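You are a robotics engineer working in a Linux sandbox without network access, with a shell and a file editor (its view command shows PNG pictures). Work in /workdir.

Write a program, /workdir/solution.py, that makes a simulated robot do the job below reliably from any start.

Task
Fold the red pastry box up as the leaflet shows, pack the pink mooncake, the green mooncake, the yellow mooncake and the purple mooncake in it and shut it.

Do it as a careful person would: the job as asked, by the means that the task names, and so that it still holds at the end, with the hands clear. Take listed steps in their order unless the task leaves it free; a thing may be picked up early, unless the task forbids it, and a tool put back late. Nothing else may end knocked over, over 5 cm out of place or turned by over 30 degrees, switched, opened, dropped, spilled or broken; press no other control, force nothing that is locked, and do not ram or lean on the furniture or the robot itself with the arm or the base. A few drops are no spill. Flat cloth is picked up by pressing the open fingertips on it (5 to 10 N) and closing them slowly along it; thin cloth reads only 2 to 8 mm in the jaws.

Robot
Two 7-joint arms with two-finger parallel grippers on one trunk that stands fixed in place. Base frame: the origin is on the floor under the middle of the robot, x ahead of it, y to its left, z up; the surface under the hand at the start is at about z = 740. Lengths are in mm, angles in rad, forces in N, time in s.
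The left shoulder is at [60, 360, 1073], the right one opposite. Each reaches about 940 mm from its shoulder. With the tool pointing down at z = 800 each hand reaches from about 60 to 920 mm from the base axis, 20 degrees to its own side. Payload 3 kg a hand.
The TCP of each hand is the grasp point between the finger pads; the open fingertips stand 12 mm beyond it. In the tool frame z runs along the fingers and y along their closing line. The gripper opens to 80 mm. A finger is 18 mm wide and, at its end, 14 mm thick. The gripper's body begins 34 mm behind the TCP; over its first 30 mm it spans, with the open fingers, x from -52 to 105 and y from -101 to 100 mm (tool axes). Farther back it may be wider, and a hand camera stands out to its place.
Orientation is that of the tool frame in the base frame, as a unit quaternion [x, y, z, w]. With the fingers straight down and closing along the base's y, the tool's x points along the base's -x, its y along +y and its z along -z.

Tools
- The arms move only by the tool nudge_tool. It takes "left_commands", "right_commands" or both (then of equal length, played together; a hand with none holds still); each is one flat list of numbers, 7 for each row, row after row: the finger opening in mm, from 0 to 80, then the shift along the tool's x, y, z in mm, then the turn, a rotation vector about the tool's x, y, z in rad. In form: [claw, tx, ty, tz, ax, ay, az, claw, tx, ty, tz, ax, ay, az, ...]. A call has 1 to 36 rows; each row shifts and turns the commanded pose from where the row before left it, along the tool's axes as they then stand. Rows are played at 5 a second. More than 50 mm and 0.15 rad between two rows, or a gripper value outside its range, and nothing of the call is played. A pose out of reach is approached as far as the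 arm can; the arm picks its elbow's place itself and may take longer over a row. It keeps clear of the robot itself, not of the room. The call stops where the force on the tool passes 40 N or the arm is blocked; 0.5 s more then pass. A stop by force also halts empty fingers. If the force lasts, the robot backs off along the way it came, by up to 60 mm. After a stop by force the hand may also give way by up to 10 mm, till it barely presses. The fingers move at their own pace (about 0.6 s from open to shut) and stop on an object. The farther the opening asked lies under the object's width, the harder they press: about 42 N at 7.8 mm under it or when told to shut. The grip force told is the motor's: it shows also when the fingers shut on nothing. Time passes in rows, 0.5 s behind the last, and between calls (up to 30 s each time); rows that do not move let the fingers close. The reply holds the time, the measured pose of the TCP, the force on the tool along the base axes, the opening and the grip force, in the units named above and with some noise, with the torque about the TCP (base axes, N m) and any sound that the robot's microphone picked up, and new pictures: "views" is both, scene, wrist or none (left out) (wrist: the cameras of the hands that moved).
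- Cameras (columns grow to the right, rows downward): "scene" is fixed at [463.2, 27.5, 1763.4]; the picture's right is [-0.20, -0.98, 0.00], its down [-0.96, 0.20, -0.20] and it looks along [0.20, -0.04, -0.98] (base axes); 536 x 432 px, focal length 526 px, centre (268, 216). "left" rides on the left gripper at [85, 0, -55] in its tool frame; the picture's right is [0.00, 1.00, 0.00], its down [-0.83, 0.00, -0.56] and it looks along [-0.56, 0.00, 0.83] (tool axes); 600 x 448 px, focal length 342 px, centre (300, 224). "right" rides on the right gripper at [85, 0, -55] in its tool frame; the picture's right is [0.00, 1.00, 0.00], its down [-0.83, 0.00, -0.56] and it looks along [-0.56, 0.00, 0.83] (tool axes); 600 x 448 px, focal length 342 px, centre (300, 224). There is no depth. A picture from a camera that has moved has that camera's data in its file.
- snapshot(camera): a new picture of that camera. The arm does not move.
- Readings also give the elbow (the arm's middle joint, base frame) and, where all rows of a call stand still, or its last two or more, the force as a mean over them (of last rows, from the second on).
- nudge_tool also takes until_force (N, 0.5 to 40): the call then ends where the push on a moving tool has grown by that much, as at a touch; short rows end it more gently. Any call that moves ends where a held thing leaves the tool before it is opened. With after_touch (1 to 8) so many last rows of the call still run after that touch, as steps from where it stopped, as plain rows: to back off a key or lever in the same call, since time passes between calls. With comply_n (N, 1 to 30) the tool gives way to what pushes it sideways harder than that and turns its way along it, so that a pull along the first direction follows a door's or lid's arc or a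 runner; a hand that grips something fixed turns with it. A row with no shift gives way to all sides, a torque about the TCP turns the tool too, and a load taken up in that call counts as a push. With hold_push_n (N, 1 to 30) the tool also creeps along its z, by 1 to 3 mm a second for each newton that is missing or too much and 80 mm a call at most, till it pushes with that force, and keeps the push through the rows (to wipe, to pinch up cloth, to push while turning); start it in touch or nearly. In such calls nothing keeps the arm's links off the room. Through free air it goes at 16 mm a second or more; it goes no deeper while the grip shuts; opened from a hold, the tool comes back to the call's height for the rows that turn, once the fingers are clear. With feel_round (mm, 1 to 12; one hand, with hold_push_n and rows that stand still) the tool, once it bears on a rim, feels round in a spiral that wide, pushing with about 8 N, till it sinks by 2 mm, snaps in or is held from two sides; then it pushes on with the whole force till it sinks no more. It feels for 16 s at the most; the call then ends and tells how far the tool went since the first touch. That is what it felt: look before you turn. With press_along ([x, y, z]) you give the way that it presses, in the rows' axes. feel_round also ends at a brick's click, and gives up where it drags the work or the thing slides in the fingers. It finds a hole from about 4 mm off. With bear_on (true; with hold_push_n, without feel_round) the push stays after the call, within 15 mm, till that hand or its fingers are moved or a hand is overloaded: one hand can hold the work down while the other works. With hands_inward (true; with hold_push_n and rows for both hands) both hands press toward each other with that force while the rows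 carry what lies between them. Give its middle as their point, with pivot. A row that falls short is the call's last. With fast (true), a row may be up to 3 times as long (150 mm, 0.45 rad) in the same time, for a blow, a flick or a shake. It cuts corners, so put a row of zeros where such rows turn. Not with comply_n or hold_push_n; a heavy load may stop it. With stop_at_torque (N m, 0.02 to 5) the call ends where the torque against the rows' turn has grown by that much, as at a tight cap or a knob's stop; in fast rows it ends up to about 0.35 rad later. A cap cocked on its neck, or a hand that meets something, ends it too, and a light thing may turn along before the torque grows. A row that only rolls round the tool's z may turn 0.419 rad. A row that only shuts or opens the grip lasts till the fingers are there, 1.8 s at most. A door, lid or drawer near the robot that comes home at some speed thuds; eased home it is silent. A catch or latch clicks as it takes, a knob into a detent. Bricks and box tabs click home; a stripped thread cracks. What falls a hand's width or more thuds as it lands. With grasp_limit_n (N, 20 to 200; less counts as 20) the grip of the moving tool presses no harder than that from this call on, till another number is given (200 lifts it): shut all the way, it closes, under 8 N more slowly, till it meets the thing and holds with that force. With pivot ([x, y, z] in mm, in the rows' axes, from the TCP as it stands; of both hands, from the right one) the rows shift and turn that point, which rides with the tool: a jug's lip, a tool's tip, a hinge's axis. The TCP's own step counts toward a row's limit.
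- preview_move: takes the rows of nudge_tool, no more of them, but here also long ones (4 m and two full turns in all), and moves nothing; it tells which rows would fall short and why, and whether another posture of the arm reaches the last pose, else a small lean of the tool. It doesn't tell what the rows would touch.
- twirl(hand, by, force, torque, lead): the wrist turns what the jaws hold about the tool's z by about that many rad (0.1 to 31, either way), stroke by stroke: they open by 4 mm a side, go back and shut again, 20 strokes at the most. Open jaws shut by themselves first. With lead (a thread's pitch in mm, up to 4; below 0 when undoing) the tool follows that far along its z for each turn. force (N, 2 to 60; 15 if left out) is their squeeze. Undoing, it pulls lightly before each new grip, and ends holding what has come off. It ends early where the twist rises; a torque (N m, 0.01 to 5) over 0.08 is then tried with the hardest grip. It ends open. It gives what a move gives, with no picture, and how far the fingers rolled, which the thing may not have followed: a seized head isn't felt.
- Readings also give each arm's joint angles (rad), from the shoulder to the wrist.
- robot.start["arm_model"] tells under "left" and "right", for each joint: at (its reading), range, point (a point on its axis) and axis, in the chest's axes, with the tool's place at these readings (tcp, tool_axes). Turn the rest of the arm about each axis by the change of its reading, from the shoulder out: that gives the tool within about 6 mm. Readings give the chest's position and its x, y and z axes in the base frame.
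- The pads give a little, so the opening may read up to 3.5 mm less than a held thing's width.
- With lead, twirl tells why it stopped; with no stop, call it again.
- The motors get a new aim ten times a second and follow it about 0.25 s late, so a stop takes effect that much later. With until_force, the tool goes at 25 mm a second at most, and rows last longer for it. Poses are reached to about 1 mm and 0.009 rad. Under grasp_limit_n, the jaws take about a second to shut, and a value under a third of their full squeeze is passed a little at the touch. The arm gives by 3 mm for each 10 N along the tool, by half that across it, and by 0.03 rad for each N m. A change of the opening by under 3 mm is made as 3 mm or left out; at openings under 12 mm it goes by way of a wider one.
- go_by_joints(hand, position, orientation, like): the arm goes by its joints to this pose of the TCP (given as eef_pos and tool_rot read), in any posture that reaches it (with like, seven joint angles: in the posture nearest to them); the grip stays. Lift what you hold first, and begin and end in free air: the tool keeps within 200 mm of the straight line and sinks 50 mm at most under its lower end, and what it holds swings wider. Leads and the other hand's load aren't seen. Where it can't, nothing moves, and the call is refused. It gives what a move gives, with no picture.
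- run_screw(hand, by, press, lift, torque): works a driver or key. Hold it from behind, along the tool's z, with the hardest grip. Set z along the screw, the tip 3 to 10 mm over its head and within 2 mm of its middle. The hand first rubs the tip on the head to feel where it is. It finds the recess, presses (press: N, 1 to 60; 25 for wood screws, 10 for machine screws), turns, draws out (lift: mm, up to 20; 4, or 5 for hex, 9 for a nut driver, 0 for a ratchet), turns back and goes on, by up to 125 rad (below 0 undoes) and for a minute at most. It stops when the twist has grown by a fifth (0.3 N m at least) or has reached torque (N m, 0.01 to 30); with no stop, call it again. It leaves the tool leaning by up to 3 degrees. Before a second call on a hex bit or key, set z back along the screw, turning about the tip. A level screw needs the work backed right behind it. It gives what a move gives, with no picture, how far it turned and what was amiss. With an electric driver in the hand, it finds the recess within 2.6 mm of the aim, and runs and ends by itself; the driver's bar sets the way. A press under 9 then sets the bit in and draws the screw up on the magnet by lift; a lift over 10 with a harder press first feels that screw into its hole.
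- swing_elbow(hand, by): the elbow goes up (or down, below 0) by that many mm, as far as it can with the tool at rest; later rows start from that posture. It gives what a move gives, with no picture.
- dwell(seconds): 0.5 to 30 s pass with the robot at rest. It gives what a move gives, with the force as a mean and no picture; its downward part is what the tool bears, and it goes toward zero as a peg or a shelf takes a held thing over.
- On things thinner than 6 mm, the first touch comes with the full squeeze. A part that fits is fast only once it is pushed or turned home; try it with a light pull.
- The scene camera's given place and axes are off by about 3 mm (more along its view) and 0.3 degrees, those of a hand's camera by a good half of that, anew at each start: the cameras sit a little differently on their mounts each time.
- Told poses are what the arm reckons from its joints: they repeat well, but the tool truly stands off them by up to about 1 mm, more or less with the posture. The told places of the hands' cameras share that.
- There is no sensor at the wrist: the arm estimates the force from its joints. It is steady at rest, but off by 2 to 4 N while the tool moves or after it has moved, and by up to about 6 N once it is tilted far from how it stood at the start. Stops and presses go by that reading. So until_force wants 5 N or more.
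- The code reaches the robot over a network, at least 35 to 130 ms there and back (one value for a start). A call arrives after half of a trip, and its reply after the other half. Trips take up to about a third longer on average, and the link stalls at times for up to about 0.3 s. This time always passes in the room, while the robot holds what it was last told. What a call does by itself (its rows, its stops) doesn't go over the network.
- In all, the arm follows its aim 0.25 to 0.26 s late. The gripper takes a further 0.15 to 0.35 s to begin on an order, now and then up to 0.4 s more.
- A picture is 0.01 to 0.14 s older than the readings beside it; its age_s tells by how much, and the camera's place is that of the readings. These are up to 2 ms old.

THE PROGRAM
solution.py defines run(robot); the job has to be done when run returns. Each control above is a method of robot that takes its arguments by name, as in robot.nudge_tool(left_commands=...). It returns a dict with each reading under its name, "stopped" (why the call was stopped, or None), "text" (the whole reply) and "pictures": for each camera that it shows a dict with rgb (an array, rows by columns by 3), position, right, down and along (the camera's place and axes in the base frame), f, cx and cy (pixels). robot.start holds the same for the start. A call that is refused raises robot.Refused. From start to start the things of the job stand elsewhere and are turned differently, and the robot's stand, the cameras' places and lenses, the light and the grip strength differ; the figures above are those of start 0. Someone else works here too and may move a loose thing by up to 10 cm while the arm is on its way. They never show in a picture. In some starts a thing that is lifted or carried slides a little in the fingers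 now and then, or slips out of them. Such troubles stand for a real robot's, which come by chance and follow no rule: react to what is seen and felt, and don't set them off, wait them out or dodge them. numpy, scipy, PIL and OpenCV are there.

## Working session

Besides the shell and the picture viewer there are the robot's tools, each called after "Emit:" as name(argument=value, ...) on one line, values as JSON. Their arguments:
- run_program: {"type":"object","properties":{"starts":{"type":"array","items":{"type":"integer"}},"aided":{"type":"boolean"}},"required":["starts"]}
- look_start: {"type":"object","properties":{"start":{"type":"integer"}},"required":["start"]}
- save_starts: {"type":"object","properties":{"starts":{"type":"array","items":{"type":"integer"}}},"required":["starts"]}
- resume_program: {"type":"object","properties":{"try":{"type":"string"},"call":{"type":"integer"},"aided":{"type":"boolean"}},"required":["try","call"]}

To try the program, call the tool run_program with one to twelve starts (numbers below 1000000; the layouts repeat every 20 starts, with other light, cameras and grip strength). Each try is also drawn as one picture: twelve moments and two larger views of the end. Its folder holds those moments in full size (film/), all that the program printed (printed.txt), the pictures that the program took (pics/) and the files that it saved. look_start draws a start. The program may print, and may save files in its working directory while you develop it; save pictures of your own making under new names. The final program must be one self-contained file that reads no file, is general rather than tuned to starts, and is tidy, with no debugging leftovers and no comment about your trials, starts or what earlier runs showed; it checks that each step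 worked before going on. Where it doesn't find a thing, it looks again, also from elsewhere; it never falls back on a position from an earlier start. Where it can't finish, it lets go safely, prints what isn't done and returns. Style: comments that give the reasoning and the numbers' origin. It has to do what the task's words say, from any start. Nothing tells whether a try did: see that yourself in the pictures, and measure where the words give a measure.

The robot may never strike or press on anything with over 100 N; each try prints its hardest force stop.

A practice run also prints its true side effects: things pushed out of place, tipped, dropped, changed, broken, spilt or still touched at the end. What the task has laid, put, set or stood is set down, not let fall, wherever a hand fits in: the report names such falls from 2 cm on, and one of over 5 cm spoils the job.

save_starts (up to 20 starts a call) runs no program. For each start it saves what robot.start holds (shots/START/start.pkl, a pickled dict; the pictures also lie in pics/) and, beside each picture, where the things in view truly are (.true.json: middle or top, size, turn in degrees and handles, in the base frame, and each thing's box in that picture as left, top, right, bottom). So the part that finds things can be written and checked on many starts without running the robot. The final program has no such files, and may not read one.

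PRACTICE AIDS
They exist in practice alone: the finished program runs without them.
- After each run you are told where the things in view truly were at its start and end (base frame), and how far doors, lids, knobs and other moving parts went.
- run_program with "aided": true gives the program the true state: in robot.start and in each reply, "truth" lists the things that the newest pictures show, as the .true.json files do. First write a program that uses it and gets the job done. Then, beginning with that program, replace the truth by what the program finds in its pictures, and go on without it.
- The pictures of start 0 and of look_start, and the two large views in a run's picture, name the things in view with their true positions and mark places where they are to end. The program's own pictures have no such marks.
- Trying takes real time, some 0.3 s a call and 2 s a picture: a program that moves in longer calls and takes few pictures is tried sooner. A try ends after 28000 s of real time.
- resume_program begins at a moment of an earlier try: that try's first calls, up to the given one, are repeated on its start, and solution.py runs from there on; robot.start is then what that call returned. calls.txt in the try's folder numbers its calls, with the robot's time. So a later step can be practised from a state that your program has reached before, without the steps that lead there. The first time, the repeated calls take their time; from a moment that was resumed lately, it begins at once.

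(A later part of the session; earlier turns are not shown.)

View /workdir/runs/076_start110/film.png

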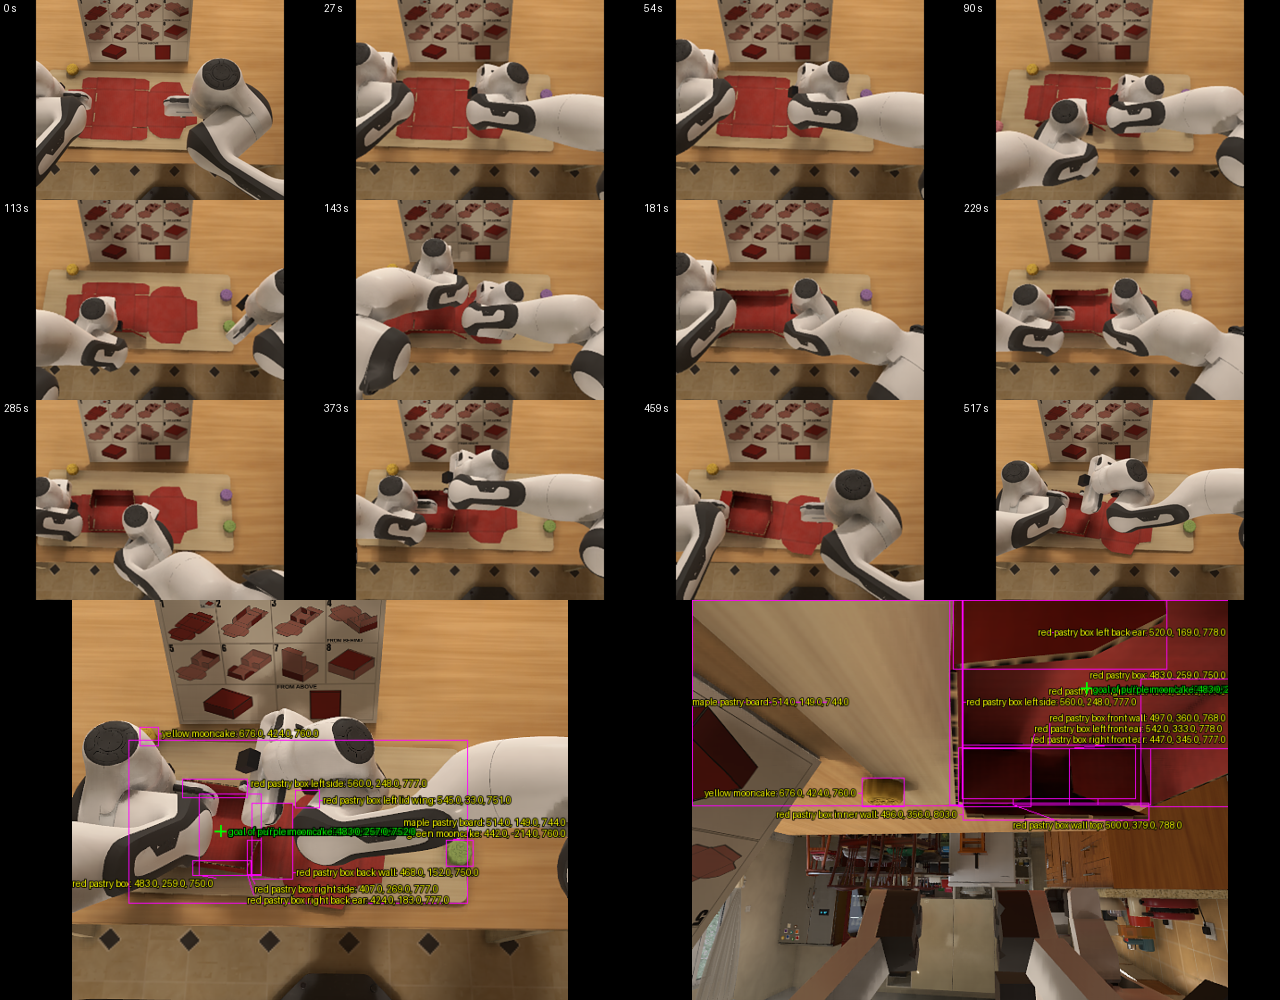

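```bash
cd /workdir && ls && wc -l src/*.py box.py && cat src/c_rig.py
```

```text
__pycache__
box.py
col.py
dev.py
ed.py
job.py
lastpics.py
lay.py
lg
lib0.py
lib1.py
lib2.py
mk
mock.py
mont.py
mp.py
outl.py
ov.py
pics
runs
shots
smoke.py
solution.py
src
st
start0
t1.py
t2.py
t3.py
t4.py
tc.py
tl.py
tr.py
tv.py
v
vis0.py
whole.py
   188 src/a_model.py
   309 src/b_vision.py
   167 src/c_rig.py
   111 src/d_plan.py
   448 src/e_job.py
   310 src/f_pack.py
  1533 box.py
  3066 total
# -------------------------------------------------------------------------------------- moving

def twist(hand, pose):
    """How far the wrist is turned from the middle of its range, which ends at about 164."""
    x, _, z = pose.R.T
    level_x = x - (z - Z) * x[2] / (z[2] - 1)
    arm = pose.p - SHOULDER[hand]
    turn = np.degrees(np.arctan2(-level_x[1], -level_x[0]) - np.arctan2(arm[1], arm[0]))
    return wrapped(turn + (45 if hand == "left" else -45))


def stretch(hand, p, z_axis):
    """How far the arm is stretched with its TCP at p; straight, it measures 719.

    The wrist's middle lies 210 behind the TCP and 88 off the tool's axis.
    """
    wrist = p - 210 * z_axis - SHOULDER[hand]
    along = (wrist * z_axis).sum(axis=-1)
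    return np.hypot(along, np.sqrt((wrist ** 2).sum(axis=-1) - along ** 2) - 88)


class Rig:
    """The two arms, moved by absolute poses, and the cameras."""

    def __init__(self, robot):
        self.robot, self.reply, self.heard = robot, robot.start, ""
        self.mounts = {camera: np.zeros(8) for camera in MOUNT_SPREAD}
        # The rows are relative to the commanded pose, which differs from the measured one in touch.
        self.aim = {h: self.measured(h)._replace(w=80.0) for h in HANDS}

    def measured(self, hand):
        return Pose(np.add(self.reply[f"{hand}_eef_pos"], [*self.mounts[hand][6:], 0]),
                    Rotation.from_quat(self.reply[f"{hand}_tool_rot"]).as_matrix(),
                    self.reply[f"{hand}_width"])

    def force(self, hand):
        return np.array(self.reply[f"{hand}_wrist_force"], float)

    def squeeze(self, hand):
        return self.reply[f"{hand}_grasp_force"]

    def give(self, hand):
        """How far the hand is held back from its commanded place."""
        return self.measured(hand).p - self.aim[hand].p

    def settle(self, hand):
        self.aim[hand] = self.measured(hand)._replace(w=self.aim[hand].w)

    def view(self, camera):
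        return View(camera, self.robot.snapshot(camera=camera)["pictures"][camera],
                    self.mounts[camera])

    def dwell(self, seconds):
        self.reply = self.robot.dwell(seconds=seconds)

    def steps(self, paths, step):
        """The paths cut into rows of at most `step` mm and 0.13 rad: a pose for each hand."""
        last, rows = self.aim, []
        for poses in zip(*paths.values()):
            goal = dict(zip(paths, poses))
            shift = {h: goal[h].p - last[h].p for h in goal}
            turn = {h: turn_between(last[h].R, goal[h].R) for h in goal}
            count = int(max(max(np.linalg.norm(shift[h]) / step, np.linalg.norm(turn[h]) / 0.13)
                            for h in goal) - 1e-6) + 1
            rows += [{h: Pose(last[h].p + shift[h] * k, last[h].R @ turned(turn[h] * k), goal[h].w)
                      for h in goal} for k in np.arange(1, count + 1) / count]
            last = goal
        return rows

    def play(self, paths, step=40.0, **options):
        """Move the hands together through their equally long lists of poses."""
        rows = self.steps(paths, step)
        while rows:
            batch, rows = rows[:36], rows[36:]
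            before, commands = dict(self.aim), {f"{h}_commands": [] for h in paths}
            for row in batch:
                for h, pose in row.items():
                    was, self.aim[h] = self.aim[h], pose
                    commands[f"{h}_commands"] += [float(x) for x in (
                        pose.w, *was.R.T @ (pose.p - was.p), *turn_between(was.R, pose.R))]
            try:
                self.reply = self.robot.nudge_tool(**commands, **options)
            except self.robot.Refused as refusal:
                self.aim = before
                raise Trouble(str(refusal)) from refusal
            self.heard += str(self.reply.get("heard") or "")
            stop = self.reply["stopped"]
            if stop:
                for h in HANDS:
                    self.settle(h)
                if "left the tool" not in stop:
                    raise Trouble(stop)
                # A light grip can set this stop off with nothing lost, so the rest of the way is
                # played; the callers look at what they hold.
                h = next(iter(paths))
                done = int(np.argmin([np.linalg.norm(row[h].p - self.aim[h].p) for row in batch]))
                rest = batch[done + 1:] + rows
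                rows = self.steps({h: [row[h] for row in rest] for h in paths}, step)
            for h in paths:
                # A lag that no force explains means that the arm could not go there.
                if np.linalg.norm(self.give(h)) > 8 + np.linalg.norm(self.force(h)) / 1.5:
                    self.settle(h)
                    raise Trouble(f"the {h} hand did not get where it was sent")

    def move(self, hand, *poses, step=40.0, **options):
        self.play({hand: poses}, step, **options)

    def raised(self, hand, z):
        """The hand's pose with its TCP where fingertips at least z over the board would put it."""
        p, R, w = self.aim[hand]
        return Pose(np.array([p[0], p[1], max(p[2], BOARD_Z + TIP + z)]), R, w)

    def travel(self, goals, clear=80.0):
        """Go through free air, the fingertips at least `clear` over the board, and check it."""
        paths = {}
        for hand, goal in goals.items():
            # In free air the measured pose is the commanded one: this drops the reckoning's drift.
            self.settle(hand)
            here = self.raised(hand, clear)
            over = Pose(np.array([*goal.p[:2], max(goal.p[2], BOARD_Z + TIP + clear)]), *goal[1:])
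            # The wrist can't turn through its stop, so the turn is laid out the way round it allows.
            roll = np.radians(twist(hand, over) - twist(hand, here))
            lean = turn_between(turned(Z * roll) @ here.R, over.R)
            paths[hand] = [here] + [Pose(here.p + (over.p - here.p) * k,
                                         turned(Z * roll * k) @ here.R @ turned(lean * k), goal.w)
                                    for k in (1 / 3, 2 / 3, 1)] + [goal] * 2
        self.play(paths, step=30, grasp_limit_n=NO_GRIP_LIMIT)
        for hand, goal in goals.items():
            self.settle(hand)
            if (np.linalg.norm(self.aim[hand].p - goal.p) > 8
                    or np.linalg.norm(turn_between(goal.R, self.aim[hand].R)) > 0.06):
                raise Trouble(f"the {hand} hand did not get where it was sent")

    def hold(self, hand, pose, force, sideways=np.zeros(3)):
        """Press the fingertips down on the card at this pose, and leave them pressing."""
        p, R, w = pose
        self.move(hand, Pose(p + 5 * Z, R, w), step=15)
        # Pressed down, the arm creeps outward; aiming a little back keeps the card in place.
        back = unit((SHOULDER[hand] - p) * [1, 1, 0])
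        self.move(hand, Pose(p + (0.3 * back - Z) * 0.6 * force / STIFFNESS, R, w), step=4)
        lack = self.force(hand) - (force * Z - sideways)
        self.move(hand, Pose(self.aim[hand].p + lack / STIFFNESS, R, w))
        if self.force(hand)[2] < force / 2:
            raise Trouble("the holding hand found nothing to press on")

    def pinch(self, hand, thickness=CARD):
        """Shut the jaws lightly on card.  Under a grip limit they may take seconds to get there."""
        for _ in range(8):
            self.move(hand, *[self.aim[hand]._replace(w=0)] * 3, grasp_limit_n=CARD_GRIP)
            if self.squeeze(hand) > CARD_GRIP / 2 and self.measured(hand).w < thickness + 1.5:
                break
        if abs(self.measured(hand).w - thickness) > 1.5:
            raise Trouble("the jaws did not get hold of the card")

    def unpinch(self, hand):
        """Take the load off, since the arm would spring once the card is free, then open and rise."""
        self.move(hand, self.aim[hand]._replace(p=self.measured(hand).p - 0.3 * Z), step=4)
        self.move(hand, self.aim[hand]._replace(w=24))
        self.move(hand, self.raised(hand, 105), step=20)

    def release(self, hand, clear=80.0):
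        """Take the load off first, so that the arm's spring doesn't push the card aside."""
        _, R, w = self.aim[hand]
        self.move(hand, Pose(self.measured(hand).p + 2 * Z, R, w), step=15)
        self.move(hand, self.raised(hand, clear), step=20)
```

```bash
cd /workdir && cat src/d_plan.py
```

```text
# ------------------------------------------------------------------------------------ planning

LONGEST_STRETCH = 690.0  # 29 short of the straight arm, so that it can still press and follow
CAKE_OPEN = 64.0         # 8 to spare on each side of a cake


def hand_points(pose, spacing=10.0):
    """Points all over the hand at this pose."""
    side = pose.w / 2 + FINGER
    # Each part's bounds in the tool's x and y, and over the fingertips; the fingers widen upward.
    parts = [(-9, 9, side - FINGER, side + 4, 0, 16), (-9, 9, side - FINGER, side + 13, 16, 46),
             (-31, 31, 0, 101, 46, 110), (-52, 0, 0, 45, 57, 200), (0, 113, 0, 30, 59, 95)]
    points = []
    for part in parts:
        x, y, h = np.meshgrid(*[np.linspace(a, b, int((b - a) / spacing) + 2)
                                for a, b in zip(part[::2], part[1::2])])
        points += [np.column_stack([x.ravel(), s * y.ravel(), TIP - h.ravel()]) for s in (-1, 1)]
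    return pose.p + np.vstack(points) @ pose.R.T


def card_points(box, lowest=-np.inf):
    """Points along the edges of all panels and across them, in the box's frame."""
    share = np.linspace(0, 1, 24)[:, None, None, None]
    points = np.vstack([(c[:, None] * share + c * (1 - share)).reshape(-1, 3)
                        for c in box.shape().values()])
    return np.unique(np.round(points[points[:, 2] > lowest] / 2) * 2, axis=0)


def leaflet_gap(leaflet, points):
    """How far the points stay in front of the leaflet, beside it or over it."""
    u, v, z = np.moveaxis(leaflet.local(points), -1, 0)
    height = z + BOARD_Z - TABLE_Z
    return np.maximum.reduce([(height * LEAFLET_SLOPE - u) / np.hypot(1, LEAFLET_SLOPE),
                              np.abs(v) - LEAFLET_HALF, height - LEAFLET_HEIGHT])


def plan_place(box, board, leaflet, cakes, poses, on_board, may_turn):
    """Where to slide the box so that the hands can take these poses; None if it may stay.

    The hands must reach them and keep off the cakes and the leaflet, the points `on_board` must
    lie 12 inside the board's edge, which would catch a fingertip, and the card must pass all cakes
    on its way.  The answer is a shift (u + iv) of the box's origin and a turn (rad) about it.
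    """
    square = np.angle(complex(board.u @ box.u, board.u @ box.v))
    turns = [0, square / 2, *(square + np.radians(np.arange(-12, 13, 4)))] if may_turn else [0]
    du, dv, turn = [a.ravel() for a in np.meshgrid(np.arange(-120, 81, 4), np.arange(-150, 151, 10), turns)]
    shift = du + 1j * dv

    def placed(points):
        points = np.asarray(points, float)
        flat = shift[:, None] + np.exp(1j * turn[:, None]) * (points @ [1, 1j, 0])
        return box.origin + np.dstack([flat.real, flat.imag, points[:, 2] + 0 * flat.real]) @ box.axes

    def cake_gaps(points, share):
        """The gaps between these points, carried that share of the way, and each cake."""
        flat = (box.local(cakes) @ [1, 1j, 0] - share * shift[:, None]) * np.exp(-1j * share * turn[:, None])
        return cKDTree(points[:, :2]).query(np.dstack([flat.real, flat.imag]))[0] - CAKE_RADIUS

    def inside(points):
        return (BOARD_HALF - np.abs(board.local(placed(points))[..., :2])).min(axis=2)

    # Each column of `spare` is how much room is left over for one demand.
    spare = [inside([(u, v, 0) for u in (-70, 70) for v in (-END_V, FLAP_V)])]
    if on_board:
        spare.append(inside([(u, v, 0) for u, v in on_board]) - 12)
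    card = low = card_points(box)
    for hand, pose in poses:
        tcp, wrist = np.moveaxis(placed(box.local([pose.p, pose.p - pose.R[:, 2]])), 1, 0)
        spare.append(LONGEST_STRETCH - stretch(hand, tcp, tcp - wrist)[:, None])
        corners = box.local(hand_points(pose, np.inf))
        spare.append(leaflet_gap(leaflet, placed(corners)).min(axis=1, keepdims=True) - 8)
        points = box.local(hand_points(pose))
        # A cake that leans on the board's edge stands 30 high.
        low = np.vstack([low, points[points[:, 2] < 31]])
    if len(cakes):
        spare.append(cake_gaps(low, 1) - 5)
        at_first = np.minimum(cake_gaps(card, 0), 6)
        passing = np.min([cake_gaps(card, k / 8) for k in range(1, 8)], axis=0) - at_first
        spare.append(np.where(passing < -1, 3 * passing, np.inf))
    spare = np.hstack(spare)
    lack = np.maximum(-spare, 0).sum(axis=1)
    stay = np.argmin(np.abs(shift) + np.abs(turn))
    # A slide ends a few mm off, so a place with 6 to spare is worth some way; so is lying square.
    best = np.argmin(10 * lack + np.maximum(6 - spare, 0).sum(axis=1) + 0.05 * np.abs(shift)
                     + 10 * np.abs(turn - square))
    return (shift[best], turn[best]) if lack[best] < lack[stay] - 1 else None


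def plan_grasp(hand, cake, axis, box, leaflet, others):
    """The pose over the cake's middle that keeps the hand farthest from all else, and its merit.

    A cake that tips about `axis` has upright sides only where that axis comes out.
    """
    card = cKDTree(box.origin + card_points(box, lowest=5) @ box.axes)
    base = 0 if axis is None else np.degrees(np.arctan2(axis[1], axis[0])) + 90
    best = (-np.inf, None)
    for turn in range(0, 360, 10):
        R = pointing_down([cos(base + turn), sin(base + turn), 0])
        pose = Pose(cake + TIP * Z, R, CAKE_OPEN)
        points = hand_points(pose)
        gaps = [card.query(points)[0].min() - 2, leaflet_gap(leaflet, points).min() - 4, 10]
        for other in others:
            gaps.append(np.maximum(np.linalg.norm((points - other)[:, :2], axis=1) - CAKE_RADIUS,
                                   points[:, 2] - other[2] - 20).min())
        merit = (min(gaps) - max(abs(twist(hand, pose)) - 150, 0) - abs(twist(hand, pose)) / 100
                 - max(stretch(hand, pose.p, -Z) - LONGEST_STRETCH, 0)
                 - (0 if axis is None else 25 * abs(sin(turn))))
        best = max(best, (merit, pose), key=lambda pair: pair[0])
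    return best
```

```bash
cd /workdir && cat src/e_job.py
```

```text
# ------------------------------------------------------------------------------------- the job

# Four cakes lie 7 apart round the middle of the tray, which the doubled front wall shifts by 2.
SPOTS = [np.array([u, 2.0 + v]) for u in (-27, 27) for v in (-27, 27)]
CARRY_Z = RIM + CAKE_HEIGHT / 2 + 9  # fingertips at this height take a cake over the rim

def finger_on_card(length, angle):
    """Where a fingertip holds a panel at this angle, 12 short of its end: (inside its crease, z).

    Up to upright the panel's end slides along the finger's slanting outer face (0.32 mm per mm);
    beyond, the tip bears on the panel's back.
    """
    slant = 12 * 0.32
    if angle <= 90:
        return (2 - length) * cos(angle) - 1.5 * sin(angle) - slant, length * sin(angle) - 10.5
    r = length - 12
    return (-r * cos(angle) - 1.5 * sin(angle) - slant * max(0, 1 - (angle - 90) / 18),
            1.5 + r * sin(angle) - 1.5 * cos(angle))


def outer_edge(box, R, w, way):
    """The tool's point at the tip of the outer face of the finger that lies toward `way`."""
    return 0, (w / 2 + FINGER) * np.sign(R[:, 1] @ box.way(*way)), TIP


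class Job:
    def __init__(self, robot):
        self.rig = Rig(robot)
        self.box = self.board = self.leaflet = None
        self.cakes = {}  # colour: the middle of the cake, as last seen
        self.carrier = self.taken_at = None  # the hand that holds a cake, and where it took it

    # --- looking

    def survey(self):
        """Find everything, and take the cameras' errors out by fitting several views at once."""
        rig = self.rig
        # From 330 over the board the two hand cameras together cover all that the arms reach.
        for x, y in ((430, 230), (330, 180), (520, 300)):
            rig.travel({h: Pose(np.array([x, s * y, 1080.0]), pointing_down([-1, 0, 0]), 80)
                        for h, s in zip(HANDS, (1, -1))})
            views = [rig.view(camera) for camera in MOUNT_SPREAD]
            self.box, agreeing = fit_box(views, search_box(views, Box(580, 0, 90), 320, range(0, 360, 4)))
            if agreeing > 200:
                break
        else:
            raise Trouble("the flat box is not to be seen")
        self.board = find_board(views, self.box)
        self.leaflet = find_leaflet(views, self.board)
        # A mount's error turns with the hand while the blank stays, which tells the two apart.
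        wide = list(views)
        for turn in (50, 0):
            rig.travel({h: self.lookout(h, turn) for h in HANDS})
            views += [rig.view(h) for h in HANDS]
        self.box, _ = fit_box(views, self.box, calibrate=True)
        self.note_cakes(wide)

    def lookout(self, hand, turn=0, back=0, u=-20):
        """A pose 200 over the hand's end of the box, from where its camera looks along it."""
        end, v = (1, 230 + back) if hand == self.box.rear else (-1, -60 - back)
        camera = sin(turn), end * cos(turn)
        return self.box.pose((u + 41 * camera[0], v + 41 * camera[1], 200), self.box.tool(camera), 80)

    def refit(self, views, creases=()):
        """Bring the box's model up to date.  It may have been moved, so it is also searched for."""
        found = self.box
        for shift, turn in ((130, 30), (30, 6)):
            found = search_box(views, found, shift, found.place[2] + np.linspace(-turn, turn, 13))
        fits = []
        for box, favour in ((self.box, 1.2), (found, 1.0)):
            for crease in creases:
                box = box.folded({crease: likeliest_angle(views, box, crease)})
            box, agreeing = fit_box(views, box, creases)
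            fits.append((favour * agreeing, box))
        agreeing, box = max(fits, key=lambda fit: fit[0])
        # The hands hide up to two thirds of the outline.
        if agreeing < 0.25 * sum(len(outline_points(view, box)[0]) for view in views):
            raise Trouble("the box is not to be seen")
        self.box = box

    def look(self, hands=HANDS, creases=(), **where):
        self.rig.travel({h: self.lookout(h, **where) for h in hands})
        self.refit([self.rig.view(h) for h in hands], creases)

    def expect(self, angles):
        self.box = self.box.folded(angles)

    def overview(self, u=-110, v=200, creases=()):
        """Look over the whole board from the robot's side."""
        ends = zip(HANDS, np.array([v, -v]) * np.sign(self.board.v[1]))
        self.rig.travel({h: Pose(self.board.point(u, end, 280), pointing_down(-self.board.u), 80)
                         for h, end in ends})
        views = [self.rig.view(h) for h in HANDS]
        self.refit(views, creases)
        return self.note_cakes(views)

    def cake_height(self, place):
        """The height of the middle of a cake that lies at this place."""
        on_card = cKDTree(card_points(self.box)[:, :2]).query(self.box.local(place)[:2])[0] < 15
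        return cake_seat(self.board, place)[0] + CARD * on_card

    def sighting(self, views, colour):
        """The cake's middle by the picture that shows it best; None if none shows over half."""
        found = [find_cake(v, colour, self.board, self.leaflet, self.cake_height) for v in views]
        found = [f for f in found if f and f[1] > 0.55]
        return min(found, key=lambda f: abs(f[1] - 1))[0] if found else None

    def note_cakes(self, views):
        seen = {c: place for c in CAKES if (place := self.sighting(views, c)) is not None}
        self.cakes.update(seen)
        return seen

    # --- making room and holding

    def make_room(self, poses, on_board=()):
        """Slide the box over the board until the hands can take the poses that `poses()` lists."""
        rig = self.rig
        self.overview()
        for _ in range(4):
            box = self.box
            # A standing wall makes a sure handle.  The flat blank only follows pressing fingertips
            # by friction: some two thirds of the way, and not round a turn.
            flat = box.angles["near wall"] < 75
            if flat:
                hand, other, grip = box.rear, box.front, box.pose((0, 205, CARD), box.tool((-1, 0)), 80)
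            else:
                hand, other, grip = box.front, box.rear, box.pose((-SIDE_U, 0, 30), box.tool((0, -1)), 24)
            loose = np.array([p for c, p in self.cakes.items() if not self.is_packed(c)])
            slide = plan_place(box, self.board, self.leaflet, loose, [*poses(), (hand, grip)], on_board,
                               may_turn=not flat)
            if slide is None:
                return
            way, about = box.way(slide[0].real, slide[0].imag), np.cross(box.u, box.v) * slide[1]
            rig.travel({hand: Pose(grip.p + 12 * flat * Z, *grip[1:]), other: self.parked(other)})
            if flat:
                rig.hold(hand, grip, 14)
            else:
                rig.pinch(hand)
            p, R, w = rig.aim[hand]
            rig.move(hand, *[Pose(box.origin + way * k + turned(about * k) @ (p - box.origin), turned(about * k) @ R, w)
                             for k in np.linspace(0, 1.25 if flat else 1, 11)[1:]], step=8)
            rig.move(hand, rig.aim[hand]._replace(w=grip.w))
            rig.release(hand)
            self.box = Box(*(box.origin + way)[:2], box.place[2] + np.degrees(about[2]), box.angles)
            self.overview()

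    def parked(self, hand, y=None):
        """A pose that leaves the other hand room to work at y (if none is given, over the box)."""
        side = 1 if hand == "left" else -1
        if y is None:
            y = self.box.origin[1] if self.box else 0
        return Pose(np.array([400, side * np.clip(side * y + 330, 200, 720), 1040]),
                    pointing_down([-1, side, 0]), 80)

    def pin(self, hand, pose, force, sideways=(0, 0), back=0, creases=()):
        """Hold the card down at `pose()`, and let the other hand look where it lies then."""
        other = HANDS[1 - HANDS.index(hand)]
        p, R, w = pose()
        self.rig.travel({hand: Pose(p + 15 * Z, R, w), other: self.lookout(other, back=back)}, clear=100)
        self.rig.hold(hand, pose(), force, self.box.way(*sideways))
        self.refit([self.rig.view(other)], creases)
        if np.linalg.norm(pose().p - p) > 8:
            raise Trouble("the box is not where it was")

    def feel_edge(self, hand, at, expected, force):
        """Lay the fingertip on the board and lean it on the card's edge with about this force.

        `at(s, z)` is the pose with the fingertip s inside the crease.  Returns how far inside of
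        `expected` the edge lies, and the z at which the tip just touches the board.
        """
        rig = self.rig
        rig.travel({hand: at(expected - 6, 6)})
        for z in (-1.5, -3.5):
            rig.move(hand, at(expected - 6, z), step=1.7)
            if rig.give(hand)[2] > 0.5:
                break
        z += rig.give(hand)[2] - 0.1
        if not -2.5 < z < 2.0:
            raise Trouble("the fingertip did not come down on the board")
        # The hand's lag tells the force more finely than the force reading: 1 mm for 3 N.
        inward, lag, s, held_back = at(1, 0).p - at(0, 0).p, force / 3, expected - 0.5, 0
        for _ in range(4):
            s += lag + 1 - max(held_back, 0)
            rig.move(hand, at(s, z), step=1.5)
            held_back = -rig.give(hand) @ inward
            if held_back > lag:
                break
        if held_back < 1.5:
            raise Trouble("the card's edge is not where it was seen")
        return s - held_back - expected, z

    def prise(self, hand, at, length):
        """Lift a flat panel to 45 by leaning on its edge, which the finger takes along."""
        off, z = self.feel_edge(hand, at, -length, 9)
        self.rig.move(hand, *[at(off - length * cos(a) + 6 * (1 - a / 140), z + length * sin(a))
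                              for a in range(3, 49, 3)])

    def crease(self, hand, at, length, top):
        """Get under a panel that stands a little open and bend it over to `top`.

        Card springs back: held for 3 s, a crease keeps about 0.63 of its bend beyond 11.  Past 142
        the panel nears the crease's limit, and the finger goes slowly.
        """
        rig = self.rig
        rig.move(hand, at(-length - 3, 5), at(6 - length, 6), at(9 - length, 14), step=8)
        angles = [*np.linspace(45, min(top, 142), 10), *np.arange(144, top + 0.5)]
        rig.move(hand, *[at(*finger_on_card(length, a)) for a in angles], step=12)
        rig.dwell(3)
        rig.move(hand, *[at(*finger_on_card(length, a)) for a in np.linspace(top, 65, 5)],
                 at(-0.7 * length, 0.6 * length), at(-0.7 * length, 75), step=25)

    # --- folding, in the leaflet's order

    def side_panel(self, name, side, hinge, length, hold_v, top, least):
        """Stand a side wall or a lid wing up, while the rear hand holds the card at hold_v."""
        rig = self.rig

        def holding():
            # The hand leans away to leave the other one room.
            return self.box.pose((0, hold_v, CARD), self.box.tool((0, 1), (0, 25)), 80)

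        def at(s, z, lean=0.0):
            R = self.box.tool((0, -1), (side * lean, 0))
            return self.box.pose((side * (hinge[0] - s), hinge[1], z), R, 0,
                                 outer_edge(self.box, R, 0, (-side, 0)))

        def prising(s, z):
            # On the far side the wrist leans inward at first, away from the leaflet.
            return at(s, z, -6 * max(1 - z / length, 0) if side > 0 else 0)

        self.make_room(lambda: [(self.box.rear, holding()), (self.box.front, prising(-length - 6, 0)),
                                (self.box.front, at(length, 15))],
                       [(side * (hinge[0] + length), hinge[1])])
        rear, front = self.box.rear, self.box.front
        self.pin(rear, holding, 28, (-4, 0))
        for _ in range(3):
            if self.box.angles[name] < 20:
                self.prise(front, prising, length)
                rig.move(front, at(-length - 3, 0.55 * length), step=8)
            else:
                rig.travel({front: prising(-length - 3, 20)})
            self.crease(front, at, length, top)
            # Bent so far over, a wall pushes its ears against the card and splays them.
            ears = [c for c in CREASES if PANELS[c].parent == name]
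            self.expect({name: 90, **dict.fromkeys(ears, -18)})
            # Edge-on the panel would not show, so it is looked at from across the box.
            self.look([front], [name, *ears], u=-40 * side)
            if self.box.angles[name] > least:
                return rig.release(rear)
        raise Trouble(f"the {name} does not stay up")

    def side_wall(self, side):
        self.side_panel(f"{SIDE_NAME[side]} wall", side, (SIDE_U, 45), WALL, 165, 168, 82)

    def wing(self, side):
        # A wing that leans outward would come down on the wall's rim when the lid shuts.
        self.side_panel(f"{SIDE_NAME[side]} wing", side, (WING_U, 193), WING, 313, 170, 88)

    def ears(self, end):
        """Take each ear at this end between the fingers, from above, and swing it in."""
        rig = self.rig
        names = {s: f"{SIDE_NAME[s]} {'back' if end > 0 else 'front'} ear" for s in (1, -1)}
        hand, holder = (self.box.rear, self.box.front)[::end]

        def holding():
            return self.box.pose((0, -178 if end > 0 else 200, CARD), self.box.tool((0, -end)), 80)

        def fork(side, angle, w=4.0, z=31.5):
            """The fingers 43 from the ear's crease; of the wrist's two ways, the one with room."""
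            def along(a, sense):
                way = np.array([-side * sin(a), end * cos(a)])
                return self.box.pose((*([side * SIDE_U, end * EAR_V] + 43 * way), z), self.box.tool(sense * way), w)

            middle, sense = min((abs(twist(hand, along(73, s))), s) for s in (1, -1))
            pose = along(angle, sense)
            turn = twist(hand, along(73, sense)) + wrapped(twist(hand, pose) - twist(hand, along(73, sense)))
            # Near its stop the wrist lags, and the jaws open enough to let the ear lie askew.
            lag = turn - np.clip(turn, -158, 158)
            return Pose(pose.p, turned(Z * np.radians(-lag)) @ pose.R, w + 0.4 * abs(lag))

        self.make_room(lambda: [(holder, holding())]
                       + [(hand, fork(s, a, w)) for s in names for a, w in ((-25, 56), (146, 4))])
        self.pin(holder, holding, 20, creases=list(names.values()))
        for side, name in names.items():
            for _ in range(3):
                now = self.box.angles[name]
                if now > 60:
                    break
                rig.travel({hand: fork(side, now, 50)}, clear=75)
                rig.move(hand, fork(side, now))
                rig.move(hand, *[fork(side, a) for a in np.linspace(now, 146, 25)], step=15)
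                rig.dwell(3)
                rig.move(hand, *[fork(side, a) for a in np.linspace(146, 88, 9)], fork(side, 88, 24))
                rig.move(hand, fork(side, 88, 24), fork(side, 88, 24, 75))
                # Folded in, an ear shows red on red; one that was missed still sticks out.
                self.expect({name: 82})
                self.look([hand], [name])
            else:
                raise Trouble(f"the {name} does not stay in")
        rig.release(holder)

    def front_wall(self):
        """Raise the front wall, turn its inner half down over the ears and press the tabs home."""
        rig = self.rig

        def holding(w=0, z=43):
            # Inside the tray there is no room, so the rear hand takes the far wall by its rim.
            return self.box.pose((SIDE_U, 58, z), self.box.tool((0, 1), (0, 40)), w, (0, 0, 6))

        def inner(v, z, w=0):
            R = self.box.tool((-1, 0))
            return self.box.pose((0, v, z), R, w, outer_edge(self.box, R, w, (0, 1)))

        def lift(angles, off, z):
            # The radius is 4 short of the panels' length, so that the finger keeps leaning on them.
            arc = [(a, 106 - a / 30) for a in angles]
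            rig.move(front, *[inner(off - END_V - r * cos(a), z + r * sin(a)) for a, r in arc])

        self.make_room(lambda: [(self.box.rear, holding()), (self.box.front, inner(INNER_END_V - 6, 0)),
                                (self.box.front, inner(-33, 14, 40))], [(0, INNER_END_V)])
        rear, front = self.box.rear, self.box.front
        rig.travel({rear: holding(30), front: self.lookout(front)}, clear=100)
        rig.pinch(rear)
        rig.move(rear, holding(z=38), step=2)
        self.refit([rig.view(front)], ["front wall", "wall top"])
        _, end_v, end_z = self.box.shape()["inner wall"][0]
        if end_z < 20:
            # The finger takes the flat end along by friction alone and can lose it.  A first lift
            # leaves the end some 10 off the board, which gives the second one a sure hold.
            # More than 5 N would curl the three panels up instead of lifting them as one.
            lift([*range(2, 31, 2), *[30] * 10, 22, 14, 6], *self.feel_edge(front, inner, INNER_END_V, 5))
            rig.move(front, inner(INNER_END_V - 10, 10))
            lift(range(2, 73, 2), *self.feel_edge(front, inner, INNER_END_V, 5))
        else:
            rig.travel({front: inner(end_v - 14, end_z - 14)})
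            lift(np.arange(np.degrees(np.arctan2(end_z - 14, -END_V - end_v)), 73, 2), 0, 0)
        if likeliest_angle([rig.view(front)], self.box, "front wall") < 35:
            raise Trouble("the front wall slipped off the finger")
        # Upright, the wall stops at the ears and its upper half tips inward.  Then one finger keeps
        # the wall up from outside while the other one takes the inner half over and down.
        rig.move(front, inner(-102, 84), *[inner(-82, 83, 40)] * 3, inner(-66, 77, 40), inner(-56, 68, 40),
                 inner(-37.5, 61, 40), step=8)
        rig.move(front, inner(-37.5, 25, 40), inner(-33, 14, 40), step=6)
        # The outer finger stays on the wall while the inner one comes back to it.
        rig.move(front, *[self.astride(14, w, w / 2 - 83) for w in (26, 19, 12) for _ in range(3)])
        rig.pinch(front, 3 * CARD)
        # The front wall's top pulls the side walls upright by their ears, so they are set free.
        rig.unpinch(rear)
        self.seat_tabs()
        self.expect({c: 90 for c in CREASES if "front" in c or c in ("wall top", "inner wall")})
        self.look(HANDS, ["front wall"])
        if abs(self.box.angles["front wall"] - 90) > 8:
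            raise Trouble("the front wall's tabs did not take")

    def astride(self, z, w, v=-77):
        """The fingers on either side of the doubled front wall; at z = 10.5 the palm meets its top."""
        return self.box.pose((0, v, z), self.box.tool((-1, 0)), w)

    def seat_tabs(self):
        """Drive the inner wall's two tabs into their slots; they click at about 25 N."""
        rig, hand = self.rig, self.box.front

        def bear_down(w, force):
            for z in np.arange(7.5, -7, -1.5):
                rig.move(hand, self.astride(z, w), step=2)
                if rig.force(hand)[2] > force:
                    break
            rig.move(hand, self.astride(14, w), step=4)

        rig.heard = ""
        for force in (26, 29, 31):
            # Pinched, the tabs stand over their slots and are drawn in; then, with the jaws a
            # little open, the palm presses the wall's top level.
            rig.pinch(hand, 3 * CARD)
            bear_down(0, force)
            rig.move(hand, self.astride(14, 14))
            bear_down(14, force)
            if rig.heard.count("click") >= 2:
                break
        rig.move(hand, self.astride(14, 24))
        rig.move(hand, self.astride(90, 24), step=20)

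    def rim_hold(self, z=RIM + 1.5):
        """The front hand on the front wall's top, leaning out of the other hand's and the lid's way."""
        return self.box.pose((0, -79, z), self.box.tool((0, -1), (0, -45)), 60, (FINGER_HALF, 0, TIP))

    def set_back_ears(self):
        """Pinch each back ear toward its wall, so that it rests inside where the back wall comes."""
        rig = self.rig

        def at(side, inside, gap, outer=86, z=28):
            """One finger outside the wall at u = outer, the other one `gap` from the wall."""
            return self.box.pose((side * (outer + SIDE_U - gap) / 2, EAR_V + FINGER_HALF - inside, z),
                                 self.box.tool((0, 1)), outer - SIDE_U + gap)

        self.make_room(lambda: [(self.box.front, self.rim_hold())] + [
            (self.box.rear, at(side, *how)) for side in (-1, 1) for how in ((42, 17), (-18, 38))])
        rear, front = self.box.rear, self.box.front
        self.pin(front, self.rim_hold, 22)
        for side in (-1, 1):
            by = partial(at, side)
            rig.travel({rear: by(-18, 38)})
            rig.move(rear, by(28, 38), by(36, 30, 83), by(42, 22, 80), *[by(42, 17, 79)] * 2, step=6)
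            rig.dwell(3)
            rig.move(rear, by(40, 26, 82), by(28, 38), by(-6, 38), by(-6, 38, z=75), step=12)
            self.expect({f"{SIDE_NAME[side]} back ear": 93})
        # The ears now show red on red; had they not given way, the box would have slid instead.
        before = self.box.origin
        self.look([rear])
        rig.release(front)
        if np.linalg.norm(self.box.origin - before) > 12:
            raise Trouble("the box slid away")

    def lid_flap(self):
        """The lid has no catch: its flap holds it by rubbing, so the flap must rest short of square."""
        rig = self.rig

        def holding():
            return self.box.pose((0, 141, CARD), self.box.tool((0, -1)), 80)

        def prising(s, z):
            R = self.box.tool((-1, 0), (0, np.interp(z, [13, 31], [-4, 5])))
            return self.box.pose((0, FLAP_V - s, z), R, 0, outer_edge(self.box, R, 0, (0, -1)))

        def bending(s, z):
            # Turned side-on and leaning back, the hand can pass over the crease beside the other one.
            R = self.box.tool((0, 1), (0, np.interp(s, [-25, 20], [0, 28])))
            return self.box.pose((0, FLAP_V - s, z), R, 0, (-FINGER_HALF, 0, TIP))

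        self.make_room(lambda: [(self.box.front, holding())] + [
            (self.box.rear, pose) for pose in (prising(-FLAP - 12, 0), bending(-FLAP - 3, 5),
                                               bending(*finger_on_card(FLAP, 130)))], [(0, FLAP_V + FLAP)])
        rear, front = self.box.rear, self.box.front
        for top in (130, 130, 140):
            self.pin(front, holding, 26, (0, 4), back=70)
            if self.box.angles["flap"] < 20:
                self.prise(rear, prising, FLAP)
                rig.move(rear, prising(-FLAP - 12, 31), step=15)
            rig.travel({rear: bending(-FLAP - 3, 20)}, clear=50)
            self.crease(rear, bending, FLAP, top)
            rig.release(front)
            self.expect({"flap": 74})
            self.overview(creases=["flap"])
            # From above, the pictures only tell whether it stands; its angle follows from the bend.
            if self.box.angles["flap"] > 62:
                return self.expect({"flap": 74})
        raise Trouble("the flap does not stay up")
```

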